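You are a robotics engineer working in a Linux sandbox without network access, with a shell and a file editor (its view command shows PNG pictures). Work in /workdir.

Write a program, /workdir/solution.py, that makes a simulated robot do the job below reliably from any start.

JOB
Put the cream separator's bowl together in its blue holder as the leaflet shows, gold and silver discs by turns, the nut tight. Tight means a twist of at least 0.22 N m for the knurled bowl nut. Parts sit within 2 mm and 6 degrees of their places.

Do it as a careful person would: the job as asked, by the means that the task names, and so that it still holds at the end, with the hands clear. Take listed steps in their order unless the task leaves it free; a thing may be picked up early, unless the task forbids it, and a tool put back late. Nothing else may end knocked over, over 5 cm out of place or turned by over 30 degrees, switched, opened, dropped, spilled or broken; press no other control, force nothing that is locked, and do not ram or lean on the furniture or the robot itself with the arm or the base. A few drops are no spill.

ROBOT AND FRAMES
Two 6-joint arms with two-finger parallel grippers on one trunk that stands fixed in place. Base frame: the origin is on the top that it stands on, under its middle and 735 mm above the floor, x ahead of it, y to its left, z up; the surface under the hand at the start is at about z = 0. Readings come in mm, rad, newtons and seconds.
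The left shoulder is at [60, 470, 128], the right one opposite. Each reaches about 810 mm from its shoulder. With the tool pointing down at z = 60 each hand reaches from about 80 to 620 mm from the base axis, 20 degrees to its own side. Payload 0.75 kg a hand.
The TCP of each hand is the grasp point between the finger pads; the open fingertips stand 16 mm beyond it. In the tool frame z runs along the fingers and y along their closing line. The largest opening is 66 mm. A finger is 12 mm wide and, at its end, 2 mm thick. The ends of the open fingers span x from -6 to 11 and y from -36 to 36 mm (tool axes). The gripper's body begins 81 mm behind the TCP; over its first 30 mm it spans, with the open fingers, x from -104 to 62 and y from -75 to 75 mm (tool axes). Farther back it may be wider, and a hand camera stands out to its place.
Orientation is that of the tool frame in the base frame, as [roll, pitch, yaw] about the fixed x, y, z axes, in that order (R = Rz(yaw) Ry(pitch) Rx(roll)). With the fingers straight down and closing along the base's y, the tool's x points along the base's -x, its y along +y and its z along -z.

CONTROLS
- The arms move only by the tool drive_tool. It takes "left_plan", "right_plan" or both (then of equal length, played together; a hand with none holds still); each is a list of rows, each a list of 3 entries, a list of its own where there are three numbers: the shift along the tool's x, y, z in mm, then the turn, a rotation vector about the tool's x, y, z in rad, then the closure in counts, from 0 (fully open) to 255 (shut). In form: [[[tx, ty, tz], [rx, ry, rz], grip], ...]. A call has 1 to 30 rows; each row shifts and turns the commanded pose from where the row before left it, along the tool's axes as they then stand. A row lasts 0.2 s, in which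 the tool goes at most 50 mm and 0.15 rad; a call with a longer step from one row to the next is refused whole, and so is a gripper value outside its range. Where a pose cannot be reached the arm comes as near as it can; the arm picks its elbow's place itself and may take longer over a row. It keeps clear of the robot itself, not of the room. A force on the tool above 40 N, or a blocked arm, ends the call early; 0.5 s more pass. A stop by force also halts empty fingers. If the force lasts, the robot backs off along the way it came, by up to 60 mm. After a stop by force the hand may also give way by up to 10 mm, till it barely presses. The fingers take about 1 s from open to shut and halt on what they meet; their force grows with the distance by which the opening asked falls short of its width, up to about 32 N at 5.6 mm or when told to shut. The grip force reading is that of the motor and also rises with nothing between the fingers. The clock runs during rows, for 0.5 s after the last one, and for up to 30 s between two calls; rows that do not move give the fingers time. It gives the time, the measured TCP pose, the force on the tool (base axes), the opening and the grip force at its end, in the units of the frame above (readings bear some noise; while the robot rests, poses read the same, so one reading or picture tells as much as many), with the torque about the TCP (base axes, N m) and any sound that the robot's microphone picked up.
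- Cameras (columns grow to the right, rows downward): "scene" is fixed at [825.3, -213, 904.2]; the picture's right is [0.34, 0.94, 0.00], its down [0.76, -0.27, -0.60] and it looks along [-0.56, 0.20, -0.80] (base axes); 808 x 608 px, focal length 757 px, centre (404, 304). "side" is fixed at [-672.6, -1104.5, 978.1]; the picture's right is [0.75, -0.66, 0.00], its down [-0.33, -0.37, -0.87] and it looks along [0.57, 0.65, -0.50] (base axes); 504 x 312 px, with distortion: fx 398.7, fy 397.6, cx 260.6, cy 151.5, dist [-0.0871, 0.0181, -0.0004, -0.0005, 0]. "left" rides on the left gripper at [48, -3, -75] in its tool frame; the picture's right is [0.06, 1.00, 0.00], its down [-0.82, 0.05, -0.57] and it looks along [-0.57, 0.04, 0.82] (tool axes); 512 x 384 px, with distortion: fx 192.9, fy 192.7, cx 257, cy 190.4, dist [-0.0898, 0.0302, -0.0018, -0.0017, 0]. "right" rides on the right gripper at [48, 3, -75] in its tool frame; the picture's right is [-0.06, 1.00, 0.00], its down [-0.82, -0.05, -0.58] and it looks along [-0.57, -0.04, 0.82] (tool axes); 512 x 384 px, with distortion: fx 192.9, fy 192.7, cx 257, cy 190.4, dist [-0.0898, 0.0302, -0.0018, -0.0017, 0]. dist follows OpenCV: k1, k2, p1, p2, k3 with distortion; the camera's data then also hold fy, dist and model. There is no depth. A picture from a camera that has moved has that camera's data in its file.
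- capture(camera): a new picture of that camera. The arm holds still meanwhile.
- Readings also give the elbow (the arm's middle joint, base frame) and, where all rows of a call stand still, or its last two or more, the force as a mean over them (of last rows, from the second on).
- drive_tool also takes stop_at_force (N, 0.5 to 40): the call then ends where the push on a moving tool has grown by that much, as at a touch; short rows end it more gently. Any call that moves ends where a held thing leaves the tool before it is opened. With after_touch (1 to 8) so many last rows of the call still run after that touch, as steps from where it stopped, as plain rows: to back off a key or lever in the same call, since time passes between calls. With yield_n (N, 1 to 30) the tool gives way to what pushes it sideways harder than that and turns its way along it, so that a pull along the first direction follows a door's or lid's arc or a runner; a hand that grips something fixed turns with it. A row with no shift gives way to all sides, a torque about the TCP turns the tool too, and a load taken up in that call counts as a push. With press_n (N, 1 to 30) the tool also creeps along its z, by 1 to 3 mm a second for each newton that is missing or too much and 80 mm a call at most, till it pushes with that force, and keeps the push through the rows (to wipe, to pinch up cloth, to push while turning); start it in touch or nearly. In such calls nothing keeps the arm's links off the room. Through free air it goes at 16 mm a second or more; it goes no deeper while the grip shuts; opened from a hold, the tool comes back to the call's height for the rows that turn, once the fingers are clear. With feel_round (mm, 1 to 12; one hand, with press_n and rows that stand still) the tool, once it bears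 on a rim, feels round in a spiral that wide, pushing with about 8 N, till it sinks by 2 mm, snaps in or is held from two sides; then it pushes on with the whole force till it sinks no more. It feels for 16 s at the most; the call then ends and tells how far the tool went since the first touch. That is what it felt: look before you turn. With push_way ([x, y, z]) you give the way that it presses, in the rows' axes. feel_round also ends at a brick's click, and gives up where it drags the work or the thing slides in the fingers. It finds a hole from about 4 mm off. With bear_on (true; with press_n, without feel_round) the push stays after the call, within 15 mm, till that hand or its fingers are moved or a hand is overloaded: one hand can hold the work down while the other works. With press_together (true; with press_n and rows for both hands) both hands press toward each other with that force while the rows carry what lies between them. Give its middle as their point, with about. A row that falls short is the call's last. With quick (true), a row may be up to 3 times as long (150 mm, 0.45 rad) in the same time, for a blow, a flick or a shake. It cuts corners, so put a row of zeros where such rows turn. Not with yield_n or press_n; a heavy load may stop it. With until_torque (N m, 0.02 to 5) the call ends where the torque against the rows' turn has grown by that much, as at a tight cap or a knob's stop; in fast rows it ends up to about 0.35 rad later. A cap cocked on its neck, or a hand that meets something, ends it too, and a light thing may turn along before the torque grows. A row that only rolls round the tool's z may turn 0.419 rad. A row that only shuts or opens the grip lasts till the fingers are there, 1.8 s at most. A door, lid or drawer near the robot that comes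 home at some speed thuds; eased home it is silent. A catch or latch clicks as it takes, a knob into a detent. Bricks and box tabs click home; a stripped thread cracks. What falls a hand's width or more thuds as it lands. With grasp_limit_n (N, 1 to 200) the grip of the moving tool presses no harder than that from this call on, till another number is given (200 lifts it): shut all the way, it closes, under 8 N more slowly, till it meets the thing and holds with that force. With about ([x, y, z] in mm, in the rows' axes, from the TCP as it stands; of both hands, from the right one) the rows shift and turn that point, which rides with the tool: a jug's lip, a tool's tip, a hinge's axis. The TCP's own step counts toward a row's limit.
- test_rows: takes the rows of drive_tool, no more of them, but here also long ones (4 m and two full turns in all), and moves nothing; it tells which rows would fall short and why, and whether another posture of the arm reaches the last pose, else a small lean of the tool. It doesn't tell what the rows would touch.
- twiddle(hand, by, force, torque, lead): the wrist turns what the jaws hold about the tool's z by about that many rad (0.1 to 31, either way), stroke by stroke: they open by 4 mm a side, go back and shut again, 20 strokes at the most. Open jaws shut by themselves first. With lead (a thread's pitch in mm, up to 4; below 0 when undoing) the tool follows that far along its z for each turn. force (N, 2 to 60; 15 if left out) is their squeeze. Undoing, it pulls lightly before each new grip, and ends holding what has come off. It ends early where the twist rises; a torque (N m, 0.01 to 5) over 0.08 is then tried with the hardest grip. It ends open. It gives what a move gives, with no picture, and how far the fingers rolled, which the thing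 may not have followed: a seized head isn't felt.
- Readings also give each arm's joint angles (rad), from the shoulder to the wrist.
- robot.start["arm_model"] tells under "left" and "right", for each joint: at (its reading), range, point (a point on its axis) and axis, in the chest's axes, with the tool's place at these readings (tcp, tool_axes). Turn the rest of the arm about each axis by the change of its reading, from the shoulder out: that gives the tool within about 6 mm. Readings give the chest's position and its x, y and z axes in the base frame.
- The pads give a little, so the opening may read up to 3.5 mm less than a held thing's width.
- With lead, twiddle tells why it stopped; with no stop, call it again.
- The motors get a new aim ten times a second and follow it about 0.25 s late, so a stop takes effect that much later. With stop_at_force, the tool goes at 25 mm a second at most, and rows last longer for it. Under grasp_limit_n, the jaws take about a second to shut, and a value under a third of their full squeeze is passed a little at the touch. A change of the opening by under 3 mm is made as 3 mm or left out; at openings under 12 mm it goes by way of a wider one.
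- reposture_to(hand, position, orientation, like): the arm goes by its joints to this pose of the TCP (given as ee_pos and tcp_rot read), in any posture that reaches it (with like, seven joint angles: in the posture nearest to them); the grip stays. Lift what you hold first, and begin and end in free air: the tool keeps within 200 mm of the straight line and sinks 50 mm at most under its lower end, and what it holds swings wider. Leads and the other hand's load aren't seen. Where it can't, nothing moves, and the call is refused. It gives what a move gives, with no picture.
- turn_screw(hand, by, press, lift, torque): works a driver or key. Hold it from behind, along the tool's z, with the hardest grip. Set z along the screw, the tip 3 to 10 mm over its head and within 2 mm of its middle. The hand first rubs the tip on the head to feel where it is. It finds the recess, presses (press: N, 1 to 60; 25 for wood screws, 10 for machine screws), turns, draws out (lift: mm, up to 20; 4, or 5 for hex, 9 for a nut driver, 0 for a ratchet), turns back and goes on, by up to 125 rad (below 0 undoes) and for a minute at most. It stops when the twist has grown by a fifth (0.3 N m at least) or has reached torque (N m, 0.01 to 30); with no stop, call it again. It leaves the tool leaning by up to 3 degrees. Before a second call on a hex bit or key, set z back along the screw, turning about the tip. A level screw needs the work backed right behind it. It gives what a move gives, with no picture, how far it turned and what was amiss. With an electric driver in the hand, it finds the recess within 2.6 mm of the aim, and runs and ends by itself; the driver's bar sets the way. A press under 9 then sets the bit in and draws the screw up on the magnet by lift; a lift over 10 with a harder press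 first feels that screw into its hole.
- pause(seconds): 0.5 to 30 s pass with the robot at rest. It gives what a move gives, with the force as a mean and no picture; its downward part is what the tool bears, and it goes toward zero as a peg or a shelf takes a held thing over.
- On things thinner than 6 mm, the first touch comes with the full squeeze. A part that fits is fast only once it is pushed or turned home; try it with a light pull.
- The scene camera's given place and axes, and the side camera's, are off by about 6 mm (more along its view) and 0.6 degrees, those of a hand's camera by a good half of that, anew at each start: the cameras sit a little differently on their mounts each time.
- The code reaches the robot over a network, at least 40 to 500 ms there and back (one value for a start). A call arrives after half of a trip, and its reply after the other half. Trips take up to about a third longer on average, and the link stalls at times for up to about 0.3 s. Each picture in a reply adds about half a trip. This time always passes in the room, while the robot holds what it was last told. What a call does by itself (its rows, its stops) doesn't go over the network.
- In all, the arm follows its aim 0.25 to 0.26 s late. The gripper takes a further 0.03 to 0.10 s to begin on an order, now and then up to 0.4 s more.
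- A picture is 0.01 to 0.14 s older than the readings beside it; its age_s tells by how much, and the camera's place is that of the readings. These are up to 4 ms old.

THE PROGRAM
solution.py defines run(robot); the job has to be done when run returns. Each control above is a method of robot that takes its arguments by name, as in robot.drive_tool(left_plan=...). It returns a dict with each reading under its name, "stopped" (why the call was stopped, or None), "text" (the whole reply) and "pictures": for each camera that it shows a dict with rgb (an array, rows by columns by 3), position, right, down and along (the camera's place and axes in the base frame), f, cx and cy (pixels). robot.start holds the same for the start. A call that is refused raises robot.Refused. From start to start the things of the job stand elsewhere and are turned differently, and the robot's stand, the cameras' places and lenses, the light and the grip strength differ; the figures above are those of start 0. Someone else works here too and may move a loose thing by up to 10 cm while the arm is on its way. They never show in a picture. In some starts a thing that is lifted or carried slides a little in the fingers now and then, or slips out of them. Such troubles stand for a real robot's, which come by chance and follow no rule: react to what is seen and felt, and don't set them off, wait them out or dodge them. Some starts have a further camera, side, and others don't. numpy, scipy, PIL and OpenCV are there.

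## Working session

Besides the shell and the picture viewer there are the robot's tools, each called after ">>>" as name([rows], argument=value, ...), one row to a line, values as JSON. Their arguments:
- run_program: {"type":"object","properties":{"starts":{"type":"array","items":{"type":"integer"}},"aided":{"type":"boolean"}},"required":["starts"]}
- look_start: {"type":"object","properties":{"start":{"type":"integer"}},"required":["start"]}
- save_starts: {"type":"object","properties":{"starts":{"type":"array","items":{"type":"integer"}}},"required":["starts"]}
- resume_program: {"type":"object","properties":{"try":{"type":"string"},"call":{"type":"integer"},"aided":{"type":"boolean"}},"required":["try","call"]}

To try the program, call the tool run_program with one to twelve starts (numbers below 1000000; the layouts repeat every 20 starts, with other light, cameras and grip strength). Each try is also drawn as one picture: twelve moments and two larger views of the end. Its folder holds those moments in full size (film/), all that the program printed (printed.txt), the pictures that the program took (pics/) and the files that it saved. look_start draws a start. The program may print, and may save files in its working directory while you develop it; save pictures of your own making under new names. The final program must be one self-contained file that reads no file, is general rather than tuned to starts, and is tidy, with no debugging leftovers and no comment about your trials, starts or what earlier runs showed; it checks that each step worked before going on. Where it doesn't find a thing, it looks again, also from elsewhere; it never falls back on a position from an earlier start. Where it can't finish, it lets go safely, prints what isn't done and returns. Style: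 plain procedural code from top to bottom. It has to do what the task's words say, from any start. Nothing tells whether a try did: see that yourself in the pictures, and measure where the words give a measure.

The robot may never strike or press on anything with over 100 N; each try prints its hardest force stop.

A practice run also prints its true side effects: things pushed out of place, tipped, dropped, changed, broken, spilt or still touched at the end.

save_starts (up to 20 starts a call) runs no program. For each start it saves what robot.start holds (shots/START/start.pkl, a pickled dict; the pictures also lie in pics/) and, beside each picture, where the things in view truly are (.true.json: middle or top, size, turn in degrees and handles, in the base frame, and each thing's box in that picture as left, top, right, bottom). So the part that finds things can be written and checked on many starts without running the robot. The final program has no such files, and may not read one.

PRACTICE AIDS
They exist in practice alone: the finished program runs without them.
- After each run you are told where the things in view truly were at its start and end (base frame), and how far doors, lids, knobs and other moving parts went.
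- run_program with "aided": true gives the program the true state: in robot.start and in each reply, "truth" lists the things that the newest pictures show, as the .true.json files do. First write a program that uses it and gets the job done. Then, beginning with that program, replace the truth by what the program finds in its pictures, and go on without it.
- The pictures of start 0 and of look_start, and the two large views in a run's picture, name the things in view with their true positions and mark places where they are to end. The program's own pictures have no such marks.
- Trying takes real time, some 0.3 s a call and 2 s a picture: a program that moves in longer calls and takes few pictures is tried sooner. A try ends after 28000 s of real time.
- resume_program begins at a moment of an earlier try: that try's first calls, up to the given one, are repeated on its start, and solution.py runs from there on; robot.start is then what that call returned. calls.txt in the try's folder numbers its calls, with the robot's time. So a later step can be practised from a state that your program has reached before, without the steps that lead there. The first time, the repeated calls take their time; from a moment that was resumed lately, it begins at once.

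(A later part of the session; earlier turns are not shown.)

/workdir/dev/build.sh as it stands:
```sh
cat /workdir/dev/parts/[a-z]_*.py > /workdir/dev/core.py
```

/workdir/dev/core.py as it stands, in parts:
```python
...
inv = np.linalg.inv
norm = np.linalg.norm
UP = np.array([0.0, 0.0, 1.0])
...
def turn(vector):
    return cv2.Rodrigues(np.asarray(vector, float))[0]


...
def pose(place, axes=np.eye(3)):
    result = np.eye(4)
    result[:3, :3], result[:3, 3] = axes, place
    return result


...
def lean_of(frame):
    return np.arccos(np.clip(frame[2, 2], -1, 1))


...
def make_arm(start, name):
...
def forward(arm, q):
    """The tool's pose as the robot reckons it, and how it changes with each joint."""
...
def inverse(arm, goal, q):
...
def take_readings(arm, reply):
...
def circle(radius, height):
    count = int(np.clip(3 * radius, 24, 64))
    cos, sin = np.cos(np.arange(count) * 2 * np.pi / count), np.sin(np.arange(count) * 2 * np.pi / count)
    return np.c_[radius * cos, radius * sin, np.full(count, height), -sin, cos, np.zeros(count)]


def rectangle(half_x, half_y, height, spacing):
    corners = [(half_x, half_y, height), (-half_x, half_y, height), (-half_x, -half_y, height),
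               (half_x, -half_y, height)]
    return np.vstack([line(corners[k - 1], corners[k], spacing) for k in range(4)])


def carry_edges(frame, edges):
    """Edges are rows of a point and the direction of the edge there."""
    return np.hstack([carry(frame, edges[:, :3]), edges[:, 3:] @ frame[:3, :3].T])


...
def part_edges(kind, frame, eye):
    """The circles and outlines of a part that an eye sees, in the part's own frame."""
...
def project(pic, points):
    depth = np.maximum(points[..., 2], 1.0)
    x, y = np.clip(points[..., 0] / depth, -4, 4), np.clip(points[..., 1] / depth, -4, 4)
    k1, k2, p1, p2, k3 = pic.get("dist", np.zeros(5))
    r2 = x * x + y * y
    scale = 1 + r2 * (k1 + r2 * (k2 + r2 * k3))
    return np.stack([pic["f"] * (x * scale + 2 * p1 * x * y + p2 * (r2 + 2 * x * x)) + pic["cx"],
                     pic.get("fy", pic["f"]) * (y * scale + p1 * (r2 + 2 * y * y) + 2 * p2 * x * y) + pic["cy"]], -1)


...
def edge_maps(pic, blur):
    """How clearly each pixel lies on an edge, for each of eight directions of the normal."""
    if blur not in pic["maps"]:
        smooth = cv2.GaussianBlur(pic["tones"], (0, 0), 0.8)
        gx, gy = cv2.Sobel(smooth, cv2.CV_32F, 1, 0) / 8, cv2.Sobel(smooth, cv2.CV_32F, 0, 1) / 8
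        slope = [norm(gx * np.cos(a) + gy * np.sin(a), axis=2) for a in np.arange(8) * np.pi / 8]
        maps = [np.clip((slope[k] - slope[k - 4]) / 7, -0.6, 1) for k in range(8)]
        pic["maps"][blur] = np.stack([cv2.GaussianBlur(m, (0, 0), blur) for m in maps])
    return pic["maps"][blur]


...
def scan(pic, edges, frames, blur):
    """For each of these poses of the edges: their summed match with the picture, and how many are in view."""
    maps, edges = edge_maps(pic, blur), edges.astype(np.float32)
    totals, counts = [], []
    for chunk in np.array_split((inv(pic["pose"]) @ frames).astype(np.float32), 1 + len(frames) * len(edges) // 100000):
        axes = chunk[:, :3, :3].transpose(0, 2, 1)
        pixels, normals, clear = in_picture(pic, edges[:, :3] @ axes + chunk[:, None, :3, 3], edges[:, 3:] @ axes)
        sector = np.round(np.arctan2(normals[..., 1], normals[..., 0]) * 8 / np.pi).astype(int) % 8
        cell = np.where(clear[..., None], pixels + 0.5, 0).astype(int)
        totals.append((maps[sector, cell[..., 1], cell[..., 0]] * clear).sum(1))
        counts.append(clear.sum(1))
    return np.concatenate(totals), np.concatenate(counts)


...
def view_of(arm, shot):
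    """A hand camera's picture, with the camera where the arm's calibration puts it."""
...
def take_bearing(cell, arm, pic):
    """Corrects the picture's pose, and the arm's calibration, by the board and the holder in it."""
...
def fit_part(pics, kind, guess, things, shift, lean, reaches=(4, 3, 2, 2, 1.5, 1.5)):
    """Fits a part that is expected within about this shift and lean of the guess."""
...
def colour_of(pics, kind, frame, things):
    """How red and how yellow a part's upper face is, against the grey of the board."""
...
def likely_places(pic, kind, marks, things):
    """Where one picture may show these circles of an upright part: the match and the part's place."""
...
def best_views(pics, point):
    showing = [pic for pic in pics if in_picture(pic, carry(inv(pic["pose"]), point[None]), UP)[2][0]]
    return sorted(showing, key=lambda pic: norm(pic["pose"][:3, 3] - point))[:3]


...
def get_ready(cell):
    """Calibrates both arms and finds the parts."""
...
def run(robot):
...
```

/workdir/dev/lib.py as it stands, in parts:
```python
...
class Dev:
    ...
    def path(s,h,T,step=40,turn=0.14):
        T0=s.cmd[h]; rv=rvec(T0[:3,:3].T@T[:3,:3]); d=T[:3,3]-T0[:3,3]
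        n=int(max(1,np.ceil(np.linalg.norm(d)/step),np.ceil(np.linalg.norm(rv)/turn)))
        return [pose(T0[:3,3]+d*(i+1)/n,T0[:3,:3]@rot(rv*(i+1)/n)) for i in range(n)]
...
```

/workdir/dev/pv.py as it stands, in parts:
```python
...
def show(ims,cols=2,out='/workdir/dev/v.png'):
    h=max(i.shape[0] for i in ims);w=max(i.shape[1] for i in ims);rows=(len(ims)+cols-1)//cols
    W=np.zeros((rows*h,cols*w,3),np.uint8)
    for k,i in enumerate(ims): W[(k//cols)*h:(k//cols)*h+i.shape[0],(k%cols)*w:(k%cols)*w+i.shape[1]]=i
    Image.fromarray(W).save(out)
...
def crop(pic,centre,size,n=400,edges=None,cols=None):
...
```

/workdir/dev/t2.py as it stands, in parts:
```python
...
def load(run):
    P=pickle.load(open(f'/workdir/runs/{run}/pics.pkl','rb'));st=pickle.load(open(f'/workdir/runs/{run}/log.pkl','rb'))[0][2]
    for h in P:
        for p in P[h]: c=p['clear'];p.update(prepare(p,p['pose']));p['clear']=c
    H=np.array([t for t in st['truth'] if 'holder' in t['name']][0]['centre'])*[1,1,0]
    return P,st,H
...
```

```bash
cd /workdir; cat > dev/an2.py <<'P'
import sys,pickle; sys.path.insert(0,'/workdir/dev')
from core import *
np.set_printoptions(precision=1,suppress=True,linewidth=200)
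def trace(run,name):
    L=pickle.load(open(f'/workdir/runs/{run}/log.pkl','rb'))
    arm=make_arm(L[0][2],name);cmd=forward(arm,arm['q'])[0];qa=arm['q'].copy();out=[]
    for i,(m,k,r) in enumerate(L):
        if m=='drive_tool' and name+'_plan' in k and 'refused' not in r:
            q0=arm['q'].copy();qa0=qa.copy();rot=0;c0=cmd[:3,3].copy();p0=arm['read'][:3,3].copy()
            for t,w,g in k[name+'_plan']:
                cmd=cmd@pose(t,turn(w));rot+=norm(w);q=inverse(arm,cmd,qa);qa=qa if q is None else q
            take_readings(arm,r)
            if r['stopped']: qa=arm['q'].copy();cmd=forward(arm,qa)[0]
            out.append((i,'S' if r['stopped'] else 'R' if rot else 't',qa-qa0,arm['q']-q0,qa-arm['q'],arm['q'].copy(),r['time_s'],r[name+'_ft_force'],cmd[:3,3]-c0,arm['read'][:3,3]-p0))
    return arm,out
if __name__=='__main__':
    arm,out=trace(sys.argv[1],sys.argv[2])
    f=lambda v:','.join('%.0f'%x for x in v)
    for i,rot,da,dq,lag,q,t,F,dc,dp in out:
        if int(sys.argv[3])<=i<=int(sys.argv[4]): print(i,rot,'ask',f(dc),'got',f(dp),'| dA',f(1000*da[[0,1,2,4]]),'dq',f(1000*dq[[0,1,2,4]]),'lag',f(1000*lag[[0,1,2,4]]),'q2 %.2f'%q[2],'F',f(F))
P
python3 dev/an2.py 023_start6 left 676 745
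```

```text
676 R ask 1,-2,33 got 0,1,19 | dA -0,-43,-42,69 dq 1,-17,-36,69 lag 11,-25,-13,-1 q2 1.32 F -0,1,-5
678 R ask 120,19,140 got 117,14,152 | dA -235,104,-651,514 dq -230,75,-643,506 lag 6,4,-21,8 q2 0.68 F -8,14,-8
679 t ask 0,0,0 got 0,0,0 | dA 0,0,0,0 dq -0,-3,5,-5 lag 6,7,-26,12 q2 0.68 F -9,14,-7
681 R ask -1,-3,-26 got 3,-2,-24 | dA 6,-3,95,-77 dq -1,3,77,-68 lag 12,1,-7,4 q2 0.76 F -6,10,-4
683 t ask -1,-1,-6 got 1,-2,-5 | dA 2,-3,25,-22 dq 0,7,5,-15 lag 14,-9,13,-3 q2 0.76 F 3,-5,3
684 t ask -3,0,-4 got -3,0,-12 | dA 5,-13,35,-22 dq 4,-3,46,-29 lag 15,-18,2,3 q2 0.81 F 7,-12,3
686 t ask 0,-0,-2 got -0,0,-2 | dA 0,-1,9,-8 dq 0,-2,9,-7 lag 14,-18,2,3 q2 0.82 F 8,-12,5
687 t ask -0,-0,-2 got 0,-0,0 | dA 1,-2,9,-8 dq 0,0,-1,0 lag 15,-20,12,-5 q2 0.82 F 4,-7,4
688 t ask -0,-0,-2 got -0,0,-0 | dA 1,-2,10,-8 dq 0,-6,12,-9 lag 15,-15,10,-4 q2 0.83 F 8,-11,7
689 t ask -0,-0,-2 got 0,-0,0 | dA 1,-1,8,-7 dq 0,-2,3,-3 lag 16,-15,16,-8 q2 0.83 F 7,-10,7
690 t ask -0,-0,-2 got -0,0,0 | dA 1,-1,9,-8 dq 0,-10,18,-16 lag 16,-6,7,0 q2 0.85 F 8,-10,8
691 t ask -0,-0,-2 got 0,0,0 | dA 1,-1,9,-8 dq -0,-4,8,-7 lag 17,-3,8,-0 q2 0.86 F 6,-9,10
692 t ask -0,-0,-2 got 0,0,-0 | dA 1,-1,9,-8 dq 0,-3,6,-5 lag 17,-1,11,-2 q2 0.86 F 6,-9,10
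693 R ask 0,0,0 got -0,1,-2 | dA 0,0,-1,0 dq -0,-1,8,-3 lag 17,-0,3,1 q2 0.87 F 1,1,1
694 t ask 2,-1,7 got 0,-1,1 | dA -3,16,-54,37 dq -0,17,-35,30 lag 15,-1,-16,8 q2 0.83 F -5,11,-3
695 R ask 1,-2,19 got 1,-2,21 | dA -0,43,-139,107 dq 0,38,-139,107 lag 14,4,-16,8 q2 0.70 F -8,14,-6
697 R ask 0,3,-8 got -1,-2,-10 | dA -0,-12,48,-26 dq 6,2,31,-26 lag 8,-10,1,7 q2 0.73 F 6,-10,4
698 R ask -1,1,-4 got -1,0,-10 | dA -1,-23,53,-40 dq -1,2,30,-20 lag 7,-35,24,-13 q2 0.76 F 2,-2,-1
699 R ask 0,0,0 got -0,1,-0 | dA -0,-0,0,0 dq -0,-4,9,-3 lag 8,-31,16,-10 q2 0.77 F -3,3,-3
700 R ask 0,0,0 got 1,-2,-0 | dA -0,-0,0,0 dq 0,-0,1,-10 lag 7,-30,14,-0 q2 0.77 F 4,-9,1
702 t ask 2,4,-4 got 1,3,-4 | dA -7,-14,38,-24 dq -6,-12,37,-22 lag 6,-32,15,-3 q2 0.80 F 8,-16,3
703 t ask -6,-1,-4 got -1,1,-4 | dA 11,-11,33,-22 dq 1,-13,37,-25 lag 16,-30,12,0 q2 0.84 F 8,-12,2
704 t ask -0,0,-1 got -0,-0,-0 | dA 0,-2,6,-4 dq 1,-0,0,-1 lag 15,-32,17,-3 q2 0.84 F 9,-14,3
705 t ask -0,0,-1 got -1,0,-1 | dA 0,-2,6,-4 dq 1,-4,10,-5 lag 15,-30,14,-2 q2 0.85 F 10,-15,3
706 t ask 1,-0,-2 got 1,-0,-2 | dA -2,3,3,-6 dq -0,-4,15,-18 lag 14,-23,2,10 q2 0.87 F 9,-16,3
707 S ask 10,4,-12 got 2,3,0 | dA -18,23,-2,-3 dq -4,-0,-0,6 lag 0,0,0,0 q2 0.86 F 0,-0,-0
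709 t ask 0,-0,0 got -0,-0,-0 | dA 0,0,0,0 dq 1,2,-1,0 lag -1,-2,1,-0 q2 0.86 F 4,-6,2
710 R ask 0,-2,18 got 1,-0,18 | dA 2,6,-70,53 dq 0,-1,-59,49 lag 1,5,-10,3 q2 0.80 F -4,7,-2
711 R ask -1,-1,5 got -0,-1,2 | dA 1,-1,-15,11 dq -0,4,-15,7 lag 2,1,-10,7 q2 0.79 F 0,1,0
712 R ask 0,0,0 got -0,0,0 | dA -0,-0,0,0 dq 0,-0,1,2 lag 2,1,-10,5 q2 0.79 F -3,5,-3
713 R ask 0,0,0 got -1,1,0 | dA -0,-0,0,0 dq 0,-3,5,1 lag 2,4,-15,4 q2 0.79 F -6,9,-4
715 t ask 0,-1,-4 got 2,-2,0 | dA 1,1,12,-13 dq 1,1,-2,-12 lag 2,3,-1,3 q2 0.79 F 2,-6,3
716 t ask -2,1,-4 got -1,0,-11 | dA 3,-11,33,-22 dq 0,2,31,-22 lag 4,-10,1,3 q2 0.82 F 8,-11,4
717 t ask -1,0,-4 got -1,1,-8 | dA 2,-7,26,-19 dq 0,-2,28,-18 lag 6,-15,-1,3 q2 0.85 F 8,-14,4
718 t ask 2,-0,-5 got -0,-1,-2 | dA -3,6,7,-13 dq 1,-1,8,-10 lag 2,-8,-2,0 q2 0.86 F 6,-8,2
719 R ask 0,0,0 got 0,0,-1 | dA 0,0,-1,0 dq 1,-1,7,-6 lag 1,-7,-9,7 q2 0.87 F 1,-2,-0
720 t ask -0,0,-3 got -0,-1,-3 | dA 0,-4,16,-12 dq -0,-1,12,-14 lag 2,-10,-5,8 q2 0.88 F 6,-11,2
721 R ask 1,0,11 got -2,1,20 | dA 0,25,-83,76 dq 2,12,-88,88 lag -1,3,-0,-3 q2 0.79 F -8,14,-5
722 R ask -1,0,7 got -0,-0,2 | dA 0,-7,-12,11 dq -0,4,-12,9 lag -0,-7,0,-1 q2 0.78 F -3,4,-3
723 R ask 0,0,0 got 0,1,2 | dA -0,-0,0,0 dq 0,-2,-1,4 lag -1,-5,1,-6 q2 0.78 F -6,9,-5
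724 R ask 0,0,0 got 1,-1,0 | dA -0,-0,0,0 dq -0,-0,0,-9 lag -0,-5,1,3 q2 0.78 F 3,-6,2
726 t ask 3,2,-4 got 1,0,-4 | dA -7,-5,23,-18 dq -2,1,12,-11 lag -5,-11,12,-3 q2 0.79 F 6,-10,3
727 t ask -5,-2,-4 got -1,1,-8 | dA 11,-8,28,-20 dq 1,-1,27,-18 lag 5,-19,13,-5 q2 0.82 F 9,-12,4
728 t ask -0,0,-4 got -0,-0,-3 | dA 0,-2,17,-15 dq 1,-0,11,-11 lag 4,-21,19,-9 q2 0.83 F 3,-6,1
729 t ask 0,0,-2 got 0,0,-3 | dA -0,-2,11,-8 dq -1,0,10,-8 lag 4,-24,20,-10 q2 0.84 F 9,-14,2
730 t ask 1,-0,-3 got 0,-0,-4 | dA -2,4,2,-6 dq 0,-3,18,-19 lag 1,-17,4,3 q2 0.86 F 5,-8,0
731 t ask -0,1,-2 got -1,1,-0 | dA -1,-4,15,-11 dq 0,-4,8,0 lag 0,-17,11,-8 q2 0.86 F -0,-1,-1
732 R ask 3,0,20 got -0,0,24 | dA -6,5,-76,61 dq -2,-12,-58,52 lag -3,0,-7,1 q2 0.81 F -7,11,-6
733 R ask 0,0,0 got 0,-0,3 | dA -0,-0,0,0 dq -1,2,-13,10 lag -2,-2,6,-9 q2 0.79 F -6,10,-4
734 R ask 0,0,0 got 0,-1,0 | dA -0,-0,0,0 dq 1,-1,0,-5 lag -3,-1,6,-4 q2 0.79 F -0,0,0
736 t ask 1,1,-4 got 2,-0,-4 | dA -3,-1,15,-14 dq -3,1,10,-13 lag -4,-3,11,-4 q2 0.80 F -1,-1,1
737 t ask -5,-2,-4 got -2,-1,-8 | dA 11,-6,23,-18 dq 3,-1,28,-23 lag 4,-8,6,0 q2 0.83 F 4,-6,2
738 t ask 4,3,-4 got 0,-0,-4 | dA -9,-3,19,-16 dq -0,0,13,-13 lag -5,-11,12,-2 q2 0.84 F 5,-10,3
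739 t ask 0,1,-4 got 1,1,-6 | dA -1,-4,20,-16 dq -2,3,16,-13 lag -4,-18,16,-6 q2 0.86 F 5,-8,2
740 t ask -1,-1,-2 got 1,0,-0 | dA 3,3,2,-4 dq -1,-2,4,-7 lag -0,-14,14,-4 q2 0.86 F 3,-4,0
741 R ask 0,0,0 got -0,1,-1 | dA 0,0,-1,0 dq 0,-2,8,-4 lag -0,-11,5,0 q2 0.87 F -1,-0,-0
742 t ask 0,0,-1 got -1,0,-0 | dA -0,-1,4,-3 dq -1,-2,4,-1 lag 0,-10,5,-2 q2 0.88 F 5,-10,2
743 R ask 1,-1,10 got 1,1,16 | dA 5,27,-80,67 dq 5,11,-72,67 lag 0,6,-3,-2 q2 0.80 F -7,13,-4
744 R ask -1,-0,7 got -1,-1,6 | dA -1,-6,-12,9 dq -0,4,-26,17 lag -1,-4,11,-10 q2 0.78 F -7,13,-5
745 R ask 0,0,0 got 0,-0,0 | dA -0,-0,0,0 dq -0,0,-0,-0 lag -1,-4,11,-10 q2 0.78 F -4,7,-3
```

```bash
cd /workdir; ls runs/023_start3/pics/*.png | tail -7; ls runs/023_start13/pics/*.png; python3 - <<'P'
import sys,glob; sys.path.insert(0,'/workdir/dev')
from pv import *
a=sorted(glob.glob('/workdir/runs/023_start3/pics/*.png'))[-4:-1]
b=sorted(glob.glob('/workdir/runs/023_start13/pics/*right.png'))[1:4]
show([np.array(Image.open(f).convert('RGB')) for f in a+b],3)
P
```

```text
runs/023_start3/pics/100_right.png
runs/023_start3/pics/114_right.png
runs/023_start3/pics/117_right.png
runs/023_start3/pics/119_right.png
runs/023_start3/pics/130_right.png
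runs/023_start3/pics/132_right.png
runs/023_start3/pics/135_right.png
runs/023_start13/pics/000_left.png
runs/023_start13/pics/000_right.png
runs/023_start13/pics/000_scene.png
runs/023_start13/pics/000_side.png
runs/023_start13/pics/002_left.png
runs/023_start13/pics/004_right.png
runs/023_start13/pics/007_right.png
runs/023_start13/pics/009_right.png
runs/023_start13/pics/012_right.png
```

View /workdir/dev/v.png

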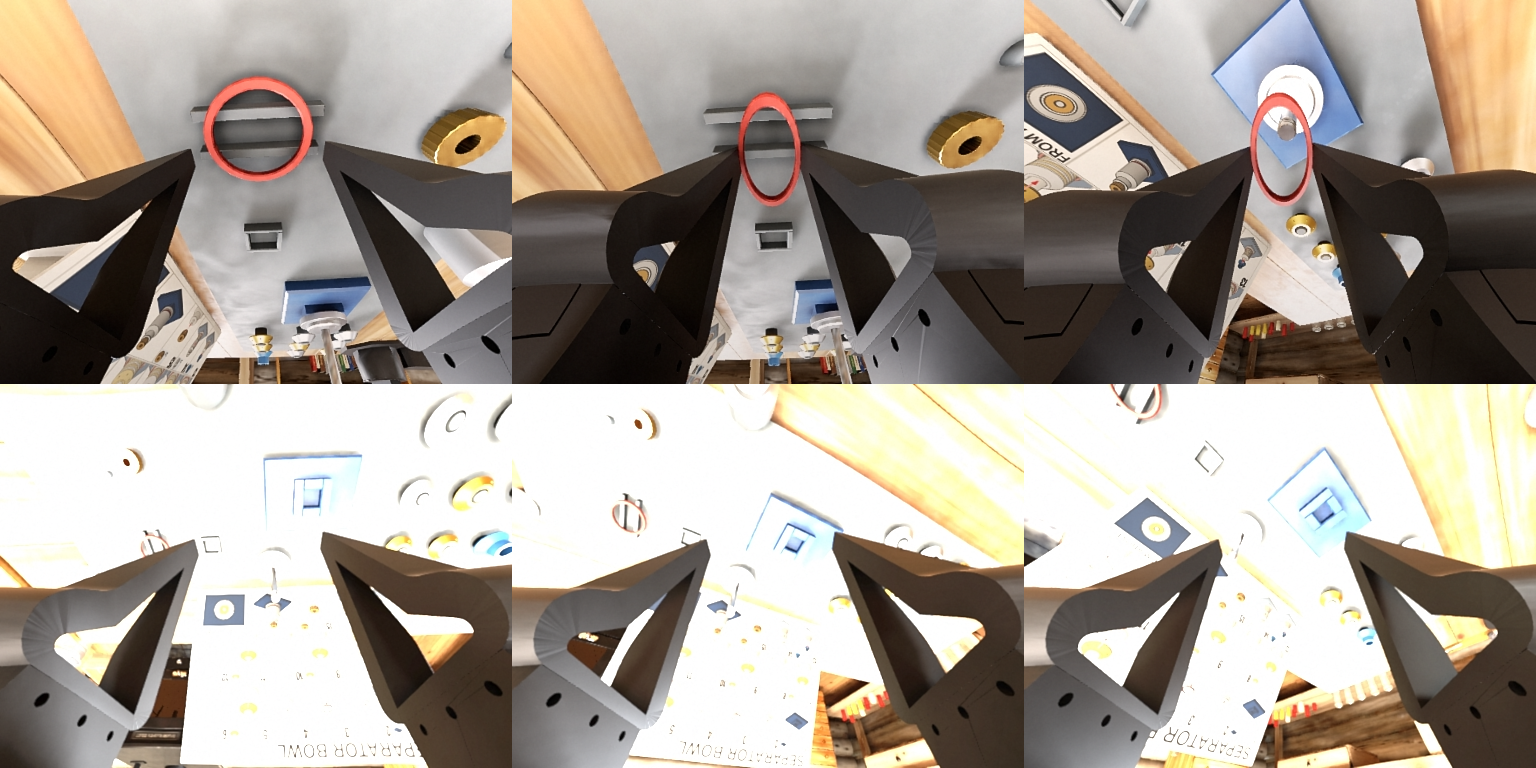

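```bash
cd /workdir; ls shots | tr '\n' ' '; cat > dev/expo.py <<'P'
import pickle,glob,numpy as np,sys
for s in sorted(int(d.split('/')[-1]) for d in glob.glob('/workdir/shots/*')):
    if s<int(sys.argv[1]): continue
    st=pickle.load(open(f'/workdir/shots/{s}/start.pkl','rb'));o=[]
    for c in ('left','right'):
        im=st['pictures'][c]['rgb'][20:130,120:400];o.append('%3d/%2d%%'%(np.median(im),100*(im.min(2)>=250).mean()))
    im=st['pictures']['scene']['rgb'][300:560,150:700];o.append('%3d/%2d%%'%(np.median(im),100*(im.min(2)>=250).mean()))
    print(s,*o,end=' | ')
P
python3 dev/expo.py 0; python3 - <<'P'
import sys,glob; sys.path.insert(0,'/workdir/dev')
from pv import *
b=['/workdir/runs/023_start13/pics/'+f for f in ('002_left.png','000_right.png','000_scene.png')]
show([np.array(Image.open(f).convert('RGB').resize((512,384))) for f in b],3)
P
```

```text
0 1 10 11 12 13 14 15 16 17 18 19 2 3 4 5 6 7 8 9 0 128/ 0% 134/ 0% 127/ 0% | 1 164/ 1% 136/ 0% 156/ 0% | 2 138/ 1% 162/ 6% 131/ 0% | 3 179/ 5% 194/ 0% 171/ 1% | 4 126/ 0% 132/ 4% 153/ 0% | 5 102/ 0% 114/ 0% 134/ 0% | 6 179/ 4% 168/ 0% 143/ 0% | 7 156/ 2% 136/ 0% 138/ 0% | 8 105/ 0% 120/ 3% 119/ 0% | 9 123/ 0% 133/ 0% 138/ 0% | 10 133/ 0% 131/ 0% 143/ 0% | 11 131/ 0% 127/ 0% 135/ 0% | 12 141/ 0% 159/ 3% 169/ 0% | 13 142/ 0% 255/89% 156/ 0% | 14 125/ 1% 112/ 0% 113/ 0% | 15 160/ 2% 167/ 3% 162/ 1% | 16 123/ 0% 141/ 3% 133/ 0% | 17 124/ 2% 114/ 0% 121/ 0% | 18 151/ 0% 145/ 0% 154/ 0% | 19 133/ 0% 155/ 2% 154/ 0% | 
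```

View /workdir/dev/v.png

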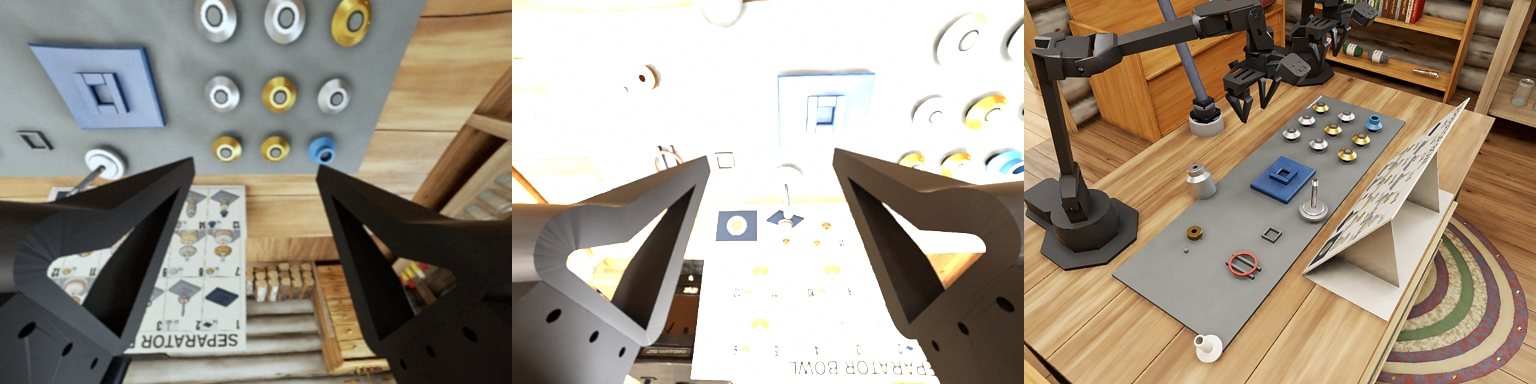

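>>> save_starts(starts=[20,21,22,23,24,25,26,27,28,29,30,31,32,33,34,35,36,37,38,39])

```text
shots/20: start.pkl, pics/000_scene.true.json, pics/000_right.true.json, pics/000_left.true.json, pics/000_side.true.json
shots/21: start.pkl, pics/000_scene.true.json, pics/000_right.true.json, pics/000_left.true.json, pics/000_side.true.json
shots/22: start.pkl, pics/000_scene.true.json, pics/000_right.true.json, pics/000_left.true.json, pics/000_side.true.json
shots/23: start.pkl, pics/000_scene.true.json, pics/000_right.true.json, pics/000_left.true.json, pics/000_side.true.json
shots/24: start.pkl, pics/000_scene.true.json, pics/000_right.true.json, pics/000_left.true.json, pics/000_side.true.json
shots/25: start.pkl, pics/000_scene.true.json, pics/000_right.true.json, pics/000_left.true.json, pics/000_side.true.json
shots/26: start.pkl, pics/000_scene.true.json, pics/000_right.true.json, pics/000_left.true.json, pics/000_side.true.json
shots/27: start.pkl, pics/000_scene.true.json, pics/000_right.true.json, pics/000_left.true.json, pics/000_side.true.json
shots/28: start.pkl, pics/000_scene.true.json, pics/000_right.true.json, pics/000_left.true.json, pics/000_side.true.json
shots/29: start.pkl, pics/000_scene.true.json, pics/000_right.true.json, pics/000_left.true.json, pics/000_side.true.json
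shots/30: start.pkl, pics/000_scene.true.json, pics/000_right.true.json, pics/000_left.true.json, pics/000_side.true.json
shots/31: start.pkl, pics/000_scene.true.json, pics/000_right.true.json, pics/000_left.true.json, pics/000_side.true.json
shots/32: start.pkl, pics/000_scene.true.json, pics/000_right.true.json, pics/000_left.true.json, pics/000_side.true.json
shots/33: start.pkl, pics/000_scene.true.json, pics/000_right.true.json, pics/000_left.true.json, pics/000_side.true.json
shots/34: start.pkl, pics/000_scene.true.json, pics/000_right.true.json, pics/000_left.true.json, pics/000_side.true.json
shots/35: start.pkl, pics/000_scene.true.json, pics/000_right.true.json, pics/000_left.true.json, pics/000_side.true.json
shots/36: start.pkl, pics/000_scene.true.json, pics/000_right.true.json, pics/000_left.true.json, pics/000_side.true.json
shots/37: start.pkl, pics/000_scene.true.json, pics/000_right.true.json, pics/000_left.true.json, pics/000_side.true.json
shots/38: start.pkl, pics/000_scene.true.json, pics/000_right.true.json, pics/000_left.true.json, pics/000_side.true.json
shots/39: start.pkl, pics/000_scene.true.json, pics/000_right.true.json, pics/000_left.true.json, pics/000_side.true.json
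```

```bash
cd /workdir; python3 dev/expo.py 20
```

```text
20 152/ 0% 176/ 0% 164/ 0% | 21 160/ 0% 157/ 0% 145/ 1% | 22 119/ 1% 105/ 0% 135/ 0% | 23 122/ 0% 154/ 0% 148/ 0% | 24 117/ 0% 112/ 0% 155/ 1% | 25 129/ 2% 139/ 3% 118/ 0% | 26 122/ 0% 162/ 0% 127/ 0% | 27 145/ 1% 138/ 0% 144/ 0% | 28 109/ 0% 129/ 1% 121/ 0% | 29 158/ 2% 161/ 0% 189/ 3% | 30 154/ 0% 140/ 0% 183/ 2% | 31 122/ 1% 129/ 0% 116/ 0% | 32 128/ 0% 143/ 2% 168/ 1% | 33 135/ 1% 132/ 0% 124/ 0% | 34 118/ 0% 113/ 0% 147/ 0% | 35  98/ 0% 122/ 0% 141/ 1% | 36 117/ 0% 111/ 0% 125/ 1% | 37 123/ 1% 120/ 0% 138/ 0% | 38 135/ 2% 109/ 0% 147/ 0% | 39 156/ 0% 138/ 0% 158/ 0% | 
```

>>> save_starts(starts=[40,41,42,43,44,45,46,47,48,49,50,51,52,53,54,55,56,57,58,59])

```text
shots/40: start.pkl, pics/000_scene.true.json, pics/000_right.true.json, pics/000_left.true.json, pics/000_side.true.json
shots/41: start.pkl, pics/000_scene.true.json, pics/000_right.true.json, pics/000_left.true.json, pics/000_side.true.json
shots/42: start.pkl, pics/000_scene.true.json, pics/000_right.true.json, pics/000_left.true.json, pics/000_side.true.json
shots/43: start.pkl, pics/000_scene.true.json, pics/000_right.true.json, pics/000_left.true.json, pics/000_side.true.json
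shots/44: start.pkl, pics/000_scene.true.json, pics/000_right.true.json, pics/000_left.true.json, pics/000_side.true.json
shots/45: start.pkl, pics/000_scene.true.json, pics/000_right.true.json, pics/000_left.true.json, pics/000_side.true.json
shots/46: start.pkl, pics/000_scene.true.json, pics/000_right.true.json, pics/000_left.true.json, pics/000_side.true.json
shots/47: start.pkl, pics/000_scene.true.json, pics/000_right.true.json, pics/000_left.true.json, pics/000_side.true.json
shots/48: start.pkl, pics/000_scene.true.json, pics/000_right.true.json, pics/000_left.true.json, pics/000_side.true.json
shots/49: start.pkl, pics/000_scene.true.json, pics/000_right.true.json, pics/000_left.true.json, pics/000_side.true.json
shots/50: start.pkl, pics/000_scene.true.json, pics/000_right.true.json, pics/000_left.true.json, pics/000_side.true.json
shots/51: start.pkl, pics/000_scene.true.json, pics/000_right.true.json, pics/000_left.true.json, pics/000_side.true.json
shots/52: start.pkl, pics/000_scene.true.json, pics/000_right.true.json, pics/000_left.true.json, pics/000_side.true.json
shots/53: start.pkl, pics/000_scene.true.json, pics/000_right.true.json, pics/000_left.true.json, pics/000_side.true.json
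shots/54: start.pkl, pics/000_scene.true.json, pics/000_right.true.json, pics/000_left.true.json, pics/000_side.true.json
shots/55: start.pkl, pics/000_scene.true.json, pics/000_right.true.json, pics/000_left.true.json, pics/000_side.true.json
shots/56: start.pkl, pics/000_scene.true.json, pics/000_right.true.json, pics/000_left.true.json, pics/000_side.true.json
shots/57: start.pkl, pics/000_scene.true.json, pics/000_right.true.json, pics/000_left.true.json, pics/000_side.true.json
shots/58: start.pkl, pics/000_scene.true.json, pics/000_right.true.json, pics/000_left.true.json, pics/000_side.true.json
shots/59: start.pkl, pics/000_scene.true.json, pics/000_right.true.json, pics/000_left.true.json, pics/000_side.true.json
```

>>> save_starts(starts=[60,61,62,63,64,65,66,67,68,69,70,71,72,73,74,75,76,77,78,79])

```text
shots/60: start.pkl, pics/000_scene.true.json, pics/000_right.true.json, pics/000_left.true.json, pics/000_side.true.json
shots/61: start.pkl, pics/000_scene.true.json, pics/000_right.true.json, pics/000_left.true.json, pics/000_side.true.json
shots/62: start.pkl, pics/000_scene.true.json, pics/000_right.true.json, pics/000_left.true.json, pics/000_side.true.json
shots/63: start.pkl, pics/000_scene.true.json, pics/000_right.true.json, pics/000_left.true.json, pics/000_side.true.json
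shots/64: start.pkl, pics/000_scene.true.json, pics/000_right.true.json, pics/000_left.true.json, pics/000_side.true.json
shots/65: start.pkl, pics/000_scene.true.json, pics/000_right.true.json, pics/000_left.true.json, pics/000_side.true.json
shots/66: start.pkl, pics/000_scene.true.json, pics/000_right.true.json, pics/000_left.true.json, pics/000_side.true.json
shots/67: start.pkl, pics/000_scene.true.json, pics/000_right.true.json, pics/000_left.true.json, pics/000_side.true.json
shots/68: start.pkl, pics/000_scene.true.json, pics/000_right.true.json, pics/000_left.true.json, pics/000_side.true.json
shots/69: start.pkl, pics/000_scene.true.json, pics/000_right.true.json, pics/000_left.true.json, pics/000_side.true.json
shots/70: start.pkl, pics/000_scene.true.json, pics/000_right.true.json, pics/000_left.true.json, pics/000_side.true.json
shots/71: start.pkl, pics/000_scene.true.json, pics/000_right.true.json, pics/000_left.true.json, pics/000_side.true.json
shots/72: start.pkl, pics/000_scene.true.json, pics/000_right.true.json, pics/000_left.true.json, pics/000_side.true.json
shots/73: start.pkl, pics/000_scene.true.json, pics/000_right.true.json, pics/000_left.true.json, pics/000_side.true.json
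shots/74: start.pkl, pics/000_scene.true.json, pics/000_right.true.json, pics/000_left.true.json, pics/000_side.true.json
shots/75: start.pkl, pics/000_scene.true.json, pics/000_right.true.json, pics/000_left.true.json, pics/000_side.true.json
shots/76: start.pkl, pics/000_scene.true.json, pics/000_right.true.json, pics/000_left.true.json, pics/000_side.true.json
shots/77: start.pkl, pics/000_scene.true.json, pics/000_right.true.json, pics/000_left.true.json, pics/000_side.true.json
shots/78: start.pkl, pics/000_scene.true.json, pics/000_right.true.json, pics/000_left.true.json, pics/000_side.true.json
shots/79: start.pkl, pics/000_scene.true.json, pics/000_right.true.json, pics/000_left.true.json, pics/000_side.true.json
```

```bash
cd /workdir; python3 - <<'P'
import pickle,glob,numpy as np
R=[]
for s in range(80):
    st=pickle.load(open(f'/workdir/shots/{s}/start.pkl','rb'))
    for c in ('left','right'):
        f=st['pictures'][c]['rgb'];g=f.mean(2);R.append((np.median(f[20:130,120:400]),s,c,g.mean().round(),np.percentile(g,[25,50,75,90,98]).round()))
R.sort(key=lambda r:r[0])
for r in R[:3]+R[80:82]+R[-8:]:print(*r)
P
```

```text
98.0 35 left 95.0 [ 57.  96. 130. 178. 197.]
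102.0 5 left 87.0 [ 35.  97. 121. 154. 182.]
105.0 8 left 94.0 [ 44. 102. 126. 164. 189.]
136.0 52 left 109.0 [ 27. 129. 157. 184. 232.]
137.0 61 left 112.0 [ 67. 121. 155. 193. 218.]
175.0 78 left 145.0 [ 95. 164. 200. 230. 253.]
176.0 20 right 136.0 [ 43. 169. 193. 233. 252.]
178.0 78 right 135.0 [ 57. 158. 189. 225. 252.]
179.0 3 left 146.0 [ 70. 167. 205. 243. 255.]
179.0 6 left 139.0 [ 89. 154. 190. 227. 245.]
194.0 3 right 144.0 [ 92. 171. 201. 216. 254.]
194.0 60 right 143.0 [ 75. 173. 201. 227. 248.]
255.0 13 right 198.0 [118. 254. 255. 255. 255.]
```

```bash
cd /workdir; cat > dev/replay.py <<'P'
"""A robot that replays a logged try (valid while the calls are the same)."""
import sys,pickle,glob; sys.path.insert(0,'/workdir/dev')
import numpy as np
from PIL import Image
class End(BaseException): pass
class Replay:
    class Refused(Exception): pass
    def __init__(s,run,at=0,until=10**9):
        s.L=pickle.load(open(f'/workdir/runs/{run}/log.pkl','rb'));s.i=at;s.until=until;d=f'/workdir/runs/{run}/pics/'
        files=sorted((f for f in glob.glob(d+'*.png') if '/000_' not in f),key=lambda f:int(f.split('/')[-1].split('_')[0]))
        caps=[i for i,l in enumerate(s.L) if l[0]=='capture'];s.files=dict(zip(caps,files[len(files)-len(caps):]))
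        s.start=s.L[0][2];s.log=s.L[:at+1]
        for c,p in (s.start.get('pictures') or {}).items():
            try: p['rgb']=np.array(Image.open(d+f'000_{c}.png').convert('RGB'))
            except FileNotFoundError: pass
    def reply(s,i):
        r=dict(s.L[i][2])
        if i in s.files: r['pictures']={c:dict(p,rgb=np.array(Image.open(s.files[i]).convert('RGB'))) for c,p in r['pictures'].items()}
        return r
    def __getattr__(s,name):
        def call(**kw):
            s.i+=1
            if s.i>=len(s.L) or s.i>s.until or s.L[s.i][0]!=name: raise End(s.i,name)
            s.log.append(s.L[s.i]);return s.reply(s.i)
        return call
def cell_at(run,k):
    cell,n=pickle.load(open(f'/workdir/runs/{run}/cell{k}.pkl','rb'));cell['robot']=Replay(run,n);return cell
P
cat > /tmp/prof.py <<'P'
import sys,os,resource,cProfile,pstats; sys.path.insert(0,'/workdir/dev');os.chdir('/tmp')
from replay import *
from core import *
np.set_printoptions(precision=1,suppress=True,linewidth=200)
print('base MB',resource.getrusage(0).ru_maxrss//1024)
r=Replay(sys.argv[1]);cell={"robot": r, "arms": [make_arm(r.start, name) for name in ("left", "right")],"axis": pose(28*UP), "parts": [], "lost": []}
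cProfile.run('get_ready(cell)','/tmp/p.out');print('peak MB',resource.getrusage(0).ru_maxrss//1024)
import io;s=io.StringIO();pstats.Stats('/tmp/p.out',stream=s).sort_stats('cumtime').print_stats(16);print('\n'.join(l[:44]+l.split('(')[-1] for l in s.getvalue().split('\n')[7:-3]))
print([(p['name'],p['frame'][:3,3].round().tolist(),round(float(p['support']),2)) for p in cell['parts'] if 'disc' not in p['name']])
P
python3 /tmp/prof.py 023_start5
```

```text
base MB 79
[('spindle', [126.0, -71.0, 9.0], 0.73), ('hood', [-42.0, -153.0, 9.0], 0.72)] 14
peak MB 689
   ncalls  tottime  percall  cumtime  percalfunction)
        1    0.000    0.000   59.660   59.66        1    0.000    0.000   59.660   59.660 {built-in method builtins.exec}
        1    0.002    0.002   59.660   59.66<module>)
        1    0.000    0.000   59.659   59.65get_ready)
       14    0.001    0.000   54.222    3.87take_stock)
        7    0.012    0.002   54.222    7.74search)
297121/32125    0.207    0.000   29.339    0297121/32125    0.207    0.000   29.339    0.001 {built-in method builtins.max}
      560    0.730    0.001   29.250    0.05fit)
      789    0.003    0.000   28.746    0.03<genexpr>)
      526    0.013    0.000   28.743    0.05fit_part)
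      905    7.347    0.008   22.894    0.02scan)
     8775    0.027    0.000   14.912    0.00edges_seen)
    15567    2.983    0.000   13.793    0.00in_picture)
       72    0.162    0.002   13.626    0.18likely_places)
     9136    0.091    0.000   12.232    0.00     9136    0.091    0.000   12.232    0.001 {built-in method builtins.sum}
      263    0.229    0.001    9.943    0.03likely_lean)
    93271    7.451    0.000    9.664    0.00project)
[('ring', [80.0, -275.0, 20.0], 0.85), ('spindle', [126.0, -71.0, 9.0], 0.73), ('hood', [-42.0, -153.0, 9.0], 0.72), ('distributor', [120.0, -352.0, 9.0], 0.9), ('nut', [109.0, 192.0, 4.0], 0.89)]
```

```bash
cd /workdir; python3 - <<'P'
p='dev/parts/b_vision.py';s=open(p).read()
s=s.replace('''    """How clearly each pixel lies on an edge, for each of eight directions of the normal."""''','''    """How clearly each pixel lies on an edge, in hundredths, for each of eight directions of the normal."""''')
s=s.replace('''        slope = [norm(gx * np.cos(a) + gy * np.sin(a), axis=2) for a in np.arange(8) * np.pi / 8]
        maps = [np.clip((slope[k] - slope[k - 4]) / 7, -0.6, 1) for k in range(8)]
        pic["maps"][blur] = np.stack([cv2.GaussianBlur(m, (0, 0), blur) for m in maps])''','''        normals = np.float32([(np.cos(k * np.pi / 8), np.sin(k * np.pi / 8)) for k in range(8)])
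        slope = [norm(gx * cos + gy * sin, axis=2) for cos, sin in normals]
        maps = (cv2.GaussianBlur(np.clip((slope[k] - slope[k - 4]) / 7, -0.6, 1), (0, 0), blur) for k in range(8))
        pic["maps"][blur] = np.stack([np.round(100 * one).astype(np.int8) for one in maps])''')
s=s.replace('''    for chunk in np.array_split((inv(pic["pose"]) @ frames).astype(np.float32), 1 + len(frames) * len(edges) // 100000):
''','''    for chunk in np.array_split(frames, 1 + len(frames) * len(edges) // 30000):
        chunk = (inv(pic["pose"]) @ chunk).astype(np.float32)
''')
s=s.replace('''(maps[sector, cell[..., 1], cell[..., 0]] * clear).sum(1))''','''(maps[sector, cell[..., 1], cell[..., 0]] * clear).sum(1) / 100)''')
s=s.replace('''    k1, k2, p1, p2, k3 = pic.get("dist", np.zeros(5))''','''    k1, k2, p1, p2, k3 = map(float, pic.get("dist", np.zeros(5)))''')
open(p,'w').write(s)
P
sh dev/build.sh; python3 /tmp/prof.py 023_start5 | grep -v -e built -e genexpr; cat > /tmp/b.py <<'P'
import sys,os; sys.path.insert(0,'/workdir/dev');os.chdir('/tmp')
from replay import *
import core
from pv import *
r=Replay(sys.argv[1]);cell={"robot": r, "arms": [make_arm(r.start, name) for name in ("left", "right")],"axis": pose(28*UP), "parts": [], "lost": []}
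S=[]
core.take_stock=lambda cell,pics,kind: S.append(pics)
get_ready(cell);pickle.dump((S[1],S[0]),open('/tmp/sides.pkl','wb'))
right=S[0];P=np.array([-63.4,-334.9,9.])
for pic in right: print(pic['pose'][:3,3].round(),[(round(float(a),2),b.round().tolist()) for a,b,_ in likely_places(pic,'nut',(4,5),[]) if norm(b-P)<30])
v=best_views(right,P+17*UP);print(len(v));f,s=fit_part(v,'nut',pose(P),[],5.,.06);print(f[:3,3],s,lean_of(f),colour_of(v,'nut',f,[]))
show([crop(p,P+10*UP,50,300,[carry_edges(f,part_edges('nut',f,p['pose'][:3,3]))]) for p in v],3)
P
python3 /tmp/b.py 023_start5
```

```text
base MB 79
[('spindle', [126.0, -71.0, 9.0], 0.73), ('hood', [-42.0, -153.0, 9.0], 0.72)] 14
peak MB 259
   ncalls  tottime  percall  cumtime  percalfunction)
        1    0.001    0.001   57.148   57.14<module>)
        1    0.000    0.000   57.147   57.14get_ready)
       14    0.001    0.000   52.262    3.73take_stock)
        7    0.012    0.002   52.261    7.46search)
      560    0.751    0.001   30.337    0.05fit)
      526    0.012    0.000   29.789    0.05fit_part)
      905    6.579    0.007   18.921    0.02scan)
     8775    0.026    0.000   15.418    0.00edges_seen)
       72    0.182    0.003   11.958    0.16likely_places)
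    19773    2.920    0.000   11.720    0.00in_picture)
     9510    0.708    0.000    9.617    0.00part_edges)
      263    0.241    0.001    8.520    0.03likely_lean)
[('ring', [80.0, -275.0, 20.0], 0.85), ('spindle', [126.0, -71.0, 9.0], 0.73), ('hood', [-42.0, -153.0, 9.0], 0.72), ('distributor', [120.0, -352.0, 9.0], 0.9), ('nut', [109.0, 192.0, 4.0], 0.89)]
[] 0
[ -67. -104.  254.] []
[ -18. -108.  219.] []
[-110. -154.  202.] []
[-88. -55. 215.] []
[  82. -252.  280.] []
[  14. -333.  285.] []
[ -46. -203.  282.] [(0.99, [-63.0, -335.0, 9.0])]
[-121. -320.  283.] [(0.99, [-64.0, -335.0, 9.0])]
[-168. -195.  282.] []
2
[ -63.03 -335.55    8.91] 0.9138756 0.03968724454627105 (np.float64(0.07408903190601568), np.float64(0.14167982860364936))
```

```bash
cd /workdir; cat > /tmp/c.py <<'P'
import sys,os; sys.path.insert(0,'/workdir/dev');os.chdir('/tmp')
from replay import *
from pv import *
import core
core.note=lambda *a:None
def pics_of(run,k,n):
    cell=cell_at(run,k);r=cell['robot'];out=[]
    for i in sorted(r.files):
        if i>r.i and len(out)<n:
            rep=r.reply(i);name=list(rep['pictures'])[0];arm=[a for a in cell['arms'] if a['name']==name][0]
            j=i-1
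            while name+'_width' not in r.L[j][2]: j-=1
            take_readings(arm,r.L[j][2]);pic=view_of(arm,rep['pictures'][name]);take_bearing(cell,arm,pic);out.append(pic)
    return out
if __name__=='__main__':
    def at(p,*e): return carry_edges(pose(np.r_[p,0]),np.vstack(e))
    a=pics_of('023_start6',13,1)[0];b=pics_of('023_start6',11,1)[0];c=pics_of('023_start6',2,1)[0];d=pics_of('023_start6',1,3)[2]
    show([crop(a,[-50,-310,12],22,380,[at([-50,-310],circle(5.5,9),circle(5.5,15))]),
      crop(b,[5,340,22],35,380,[at([5,340],circle(15,9),circle(15,26)),at([5,340],circle(9.5,36))]),
      crop(d,[80,-275,14],60,380,[at([80,-275],rectangle(40,15,19,2),rectangle(40,9,19,2))]),
      crop(d,[80,-170,14],35,380,[at([80,-170],rectangle(16,16,19,2),rectangle(16,16,9,2))])],4)
P
python3 /tmp/c.py
```

```text
(no output)
```

View /workdir/dev/v.png

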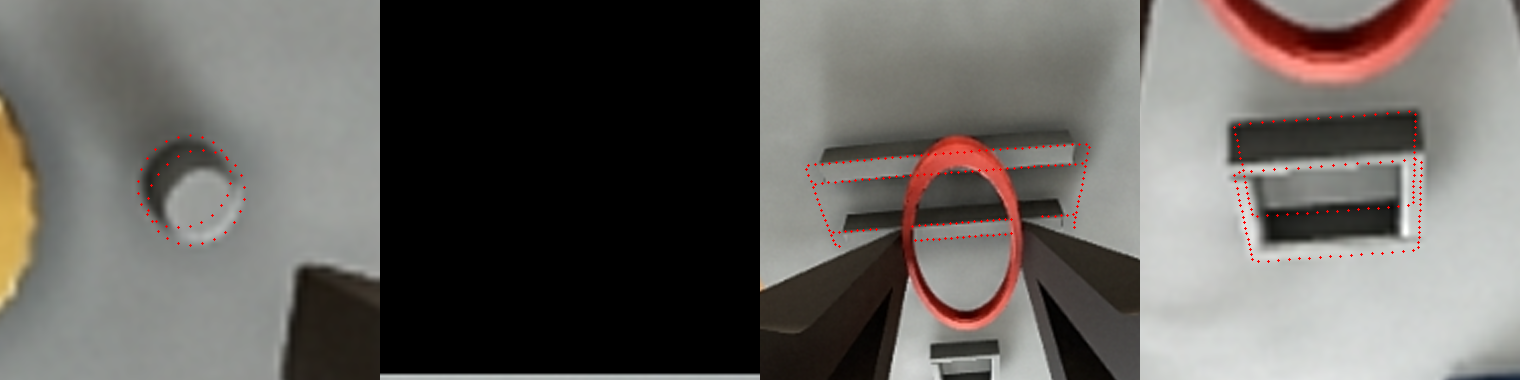

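```bash
cd /workdir; python3 - <<'P'
import pickle
L=pickle.load(open('runs/023_start6/log.pkl','rb'))
for i in list(range(785,804))+list(range(812,816))+list(range(833,839)):
    m,k,r=L[i]
    if m=='drive_tool':
        rows=k['left_plan'];t=[t for t in L[i+1][2].get('truth') or [] if 'nut' in t['name']] if L[i+1][0]=='capture' else ''
        print(i,'rot %.2f'%sum(x[1][2] for x in rows),rows[-1][2],r['left_ee_pos'],r['left_joint angles'][6],r['left_moment'][2],r['left_width'],t and t[0]['yaw'])
P
```

```text
785 rot 0.00 0 [332.5, 12.0, 147.3] 2.527 0.07 66.1 
786 rot 0.00 255 [333.1, 12.0, 147.1] 2.527 -0.03 33.1 
787 rot 5.18 255 [333.7, 12.9, 146.2] -2.525 -0.11 32.3 
789 rot 0.00 0 [333.8, 12.8, 146.1] -2.519 -0.05 66.1 
790 rot -3.75 0 [333.8, 12.8, 164.8] 1.225 -0.06 66.1 
791 rot -1.42 0 [333.4, 11.8, 169.9] 2.651 -0.04 66.1 
792 rot 0.06 0 [333.9, 10.9, 169.0] 2.602 0.1 66.1 
793 rot 0.06 0 [333.1, 11.8, 169.0] 2.543 0.1 66.1 -64.0
795 rot 0.00 0 [334.7, 11.8, 163.2] 2.536 0.12 66.1 
796 rot 0.00 0 [334.2, 12.8, 152.7] 2.536 -0.05 66.1 
797 rot 0.00 0 [333.6, 12.5, 149.1] 2.536 -0.04 66.1 
798 rot 0.00 0 [332.4, 12.8, 147.9] 2.538 -0.06 66.1 
799 rot 0.00 255 [333.2, 11.7, 145.1] 2.538 0.02 33.1 
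800 rot 0.06 255 [333.3, 11.4, 145.1] 2.494 0.36 33.1 
801 rot 0.06 255 [333.2, 12.1, 145.3] 2.429 0.28 33.1 
802 rot 0.06 255 [333.3, 12.2, 145.3] 2.372 0.24 33.1 
803 rot 0.06 255 [333.3, 11.9, 145.3] 2.306 0.05 32.7 
812 rot 0.00 0 [332.9, 12.2, 148.7] 2.524 -0.1 65.4 
813 rot 0.00 0 [332.7, 12.3, 146.0] 2.524 -0.06 65.4 
814 rot 0.00 255 [333.1, 13.5, 147.2] 2.524 -0.04 33.1 
815 rot 5.18 255 [333.6, 13.2, 147.2] 2.396 -0.36 33.4 
833 rot 0.00 0 [333.2, 11.9, 155.3] 2.525 0.07 65.7 
834 rot 0.00 0 [332.7, 12.6, 147.9] 2.525 0.08 65.7 
835 rot 0.00 255 [333.6, 12.4, 146.8] 2.525 0.04 32.7 
836 rot 0.06 255 [333.7, 12.6, 146.8] 2.473 0.09 32.7 
837 rot 0.06 255 [333.6, 12.9, 146.9] 2.419 0.43 32.7 
838 rot 0.06 255 [333.8, 12.4, 146.8] 2.358 0.42 32.7 
```

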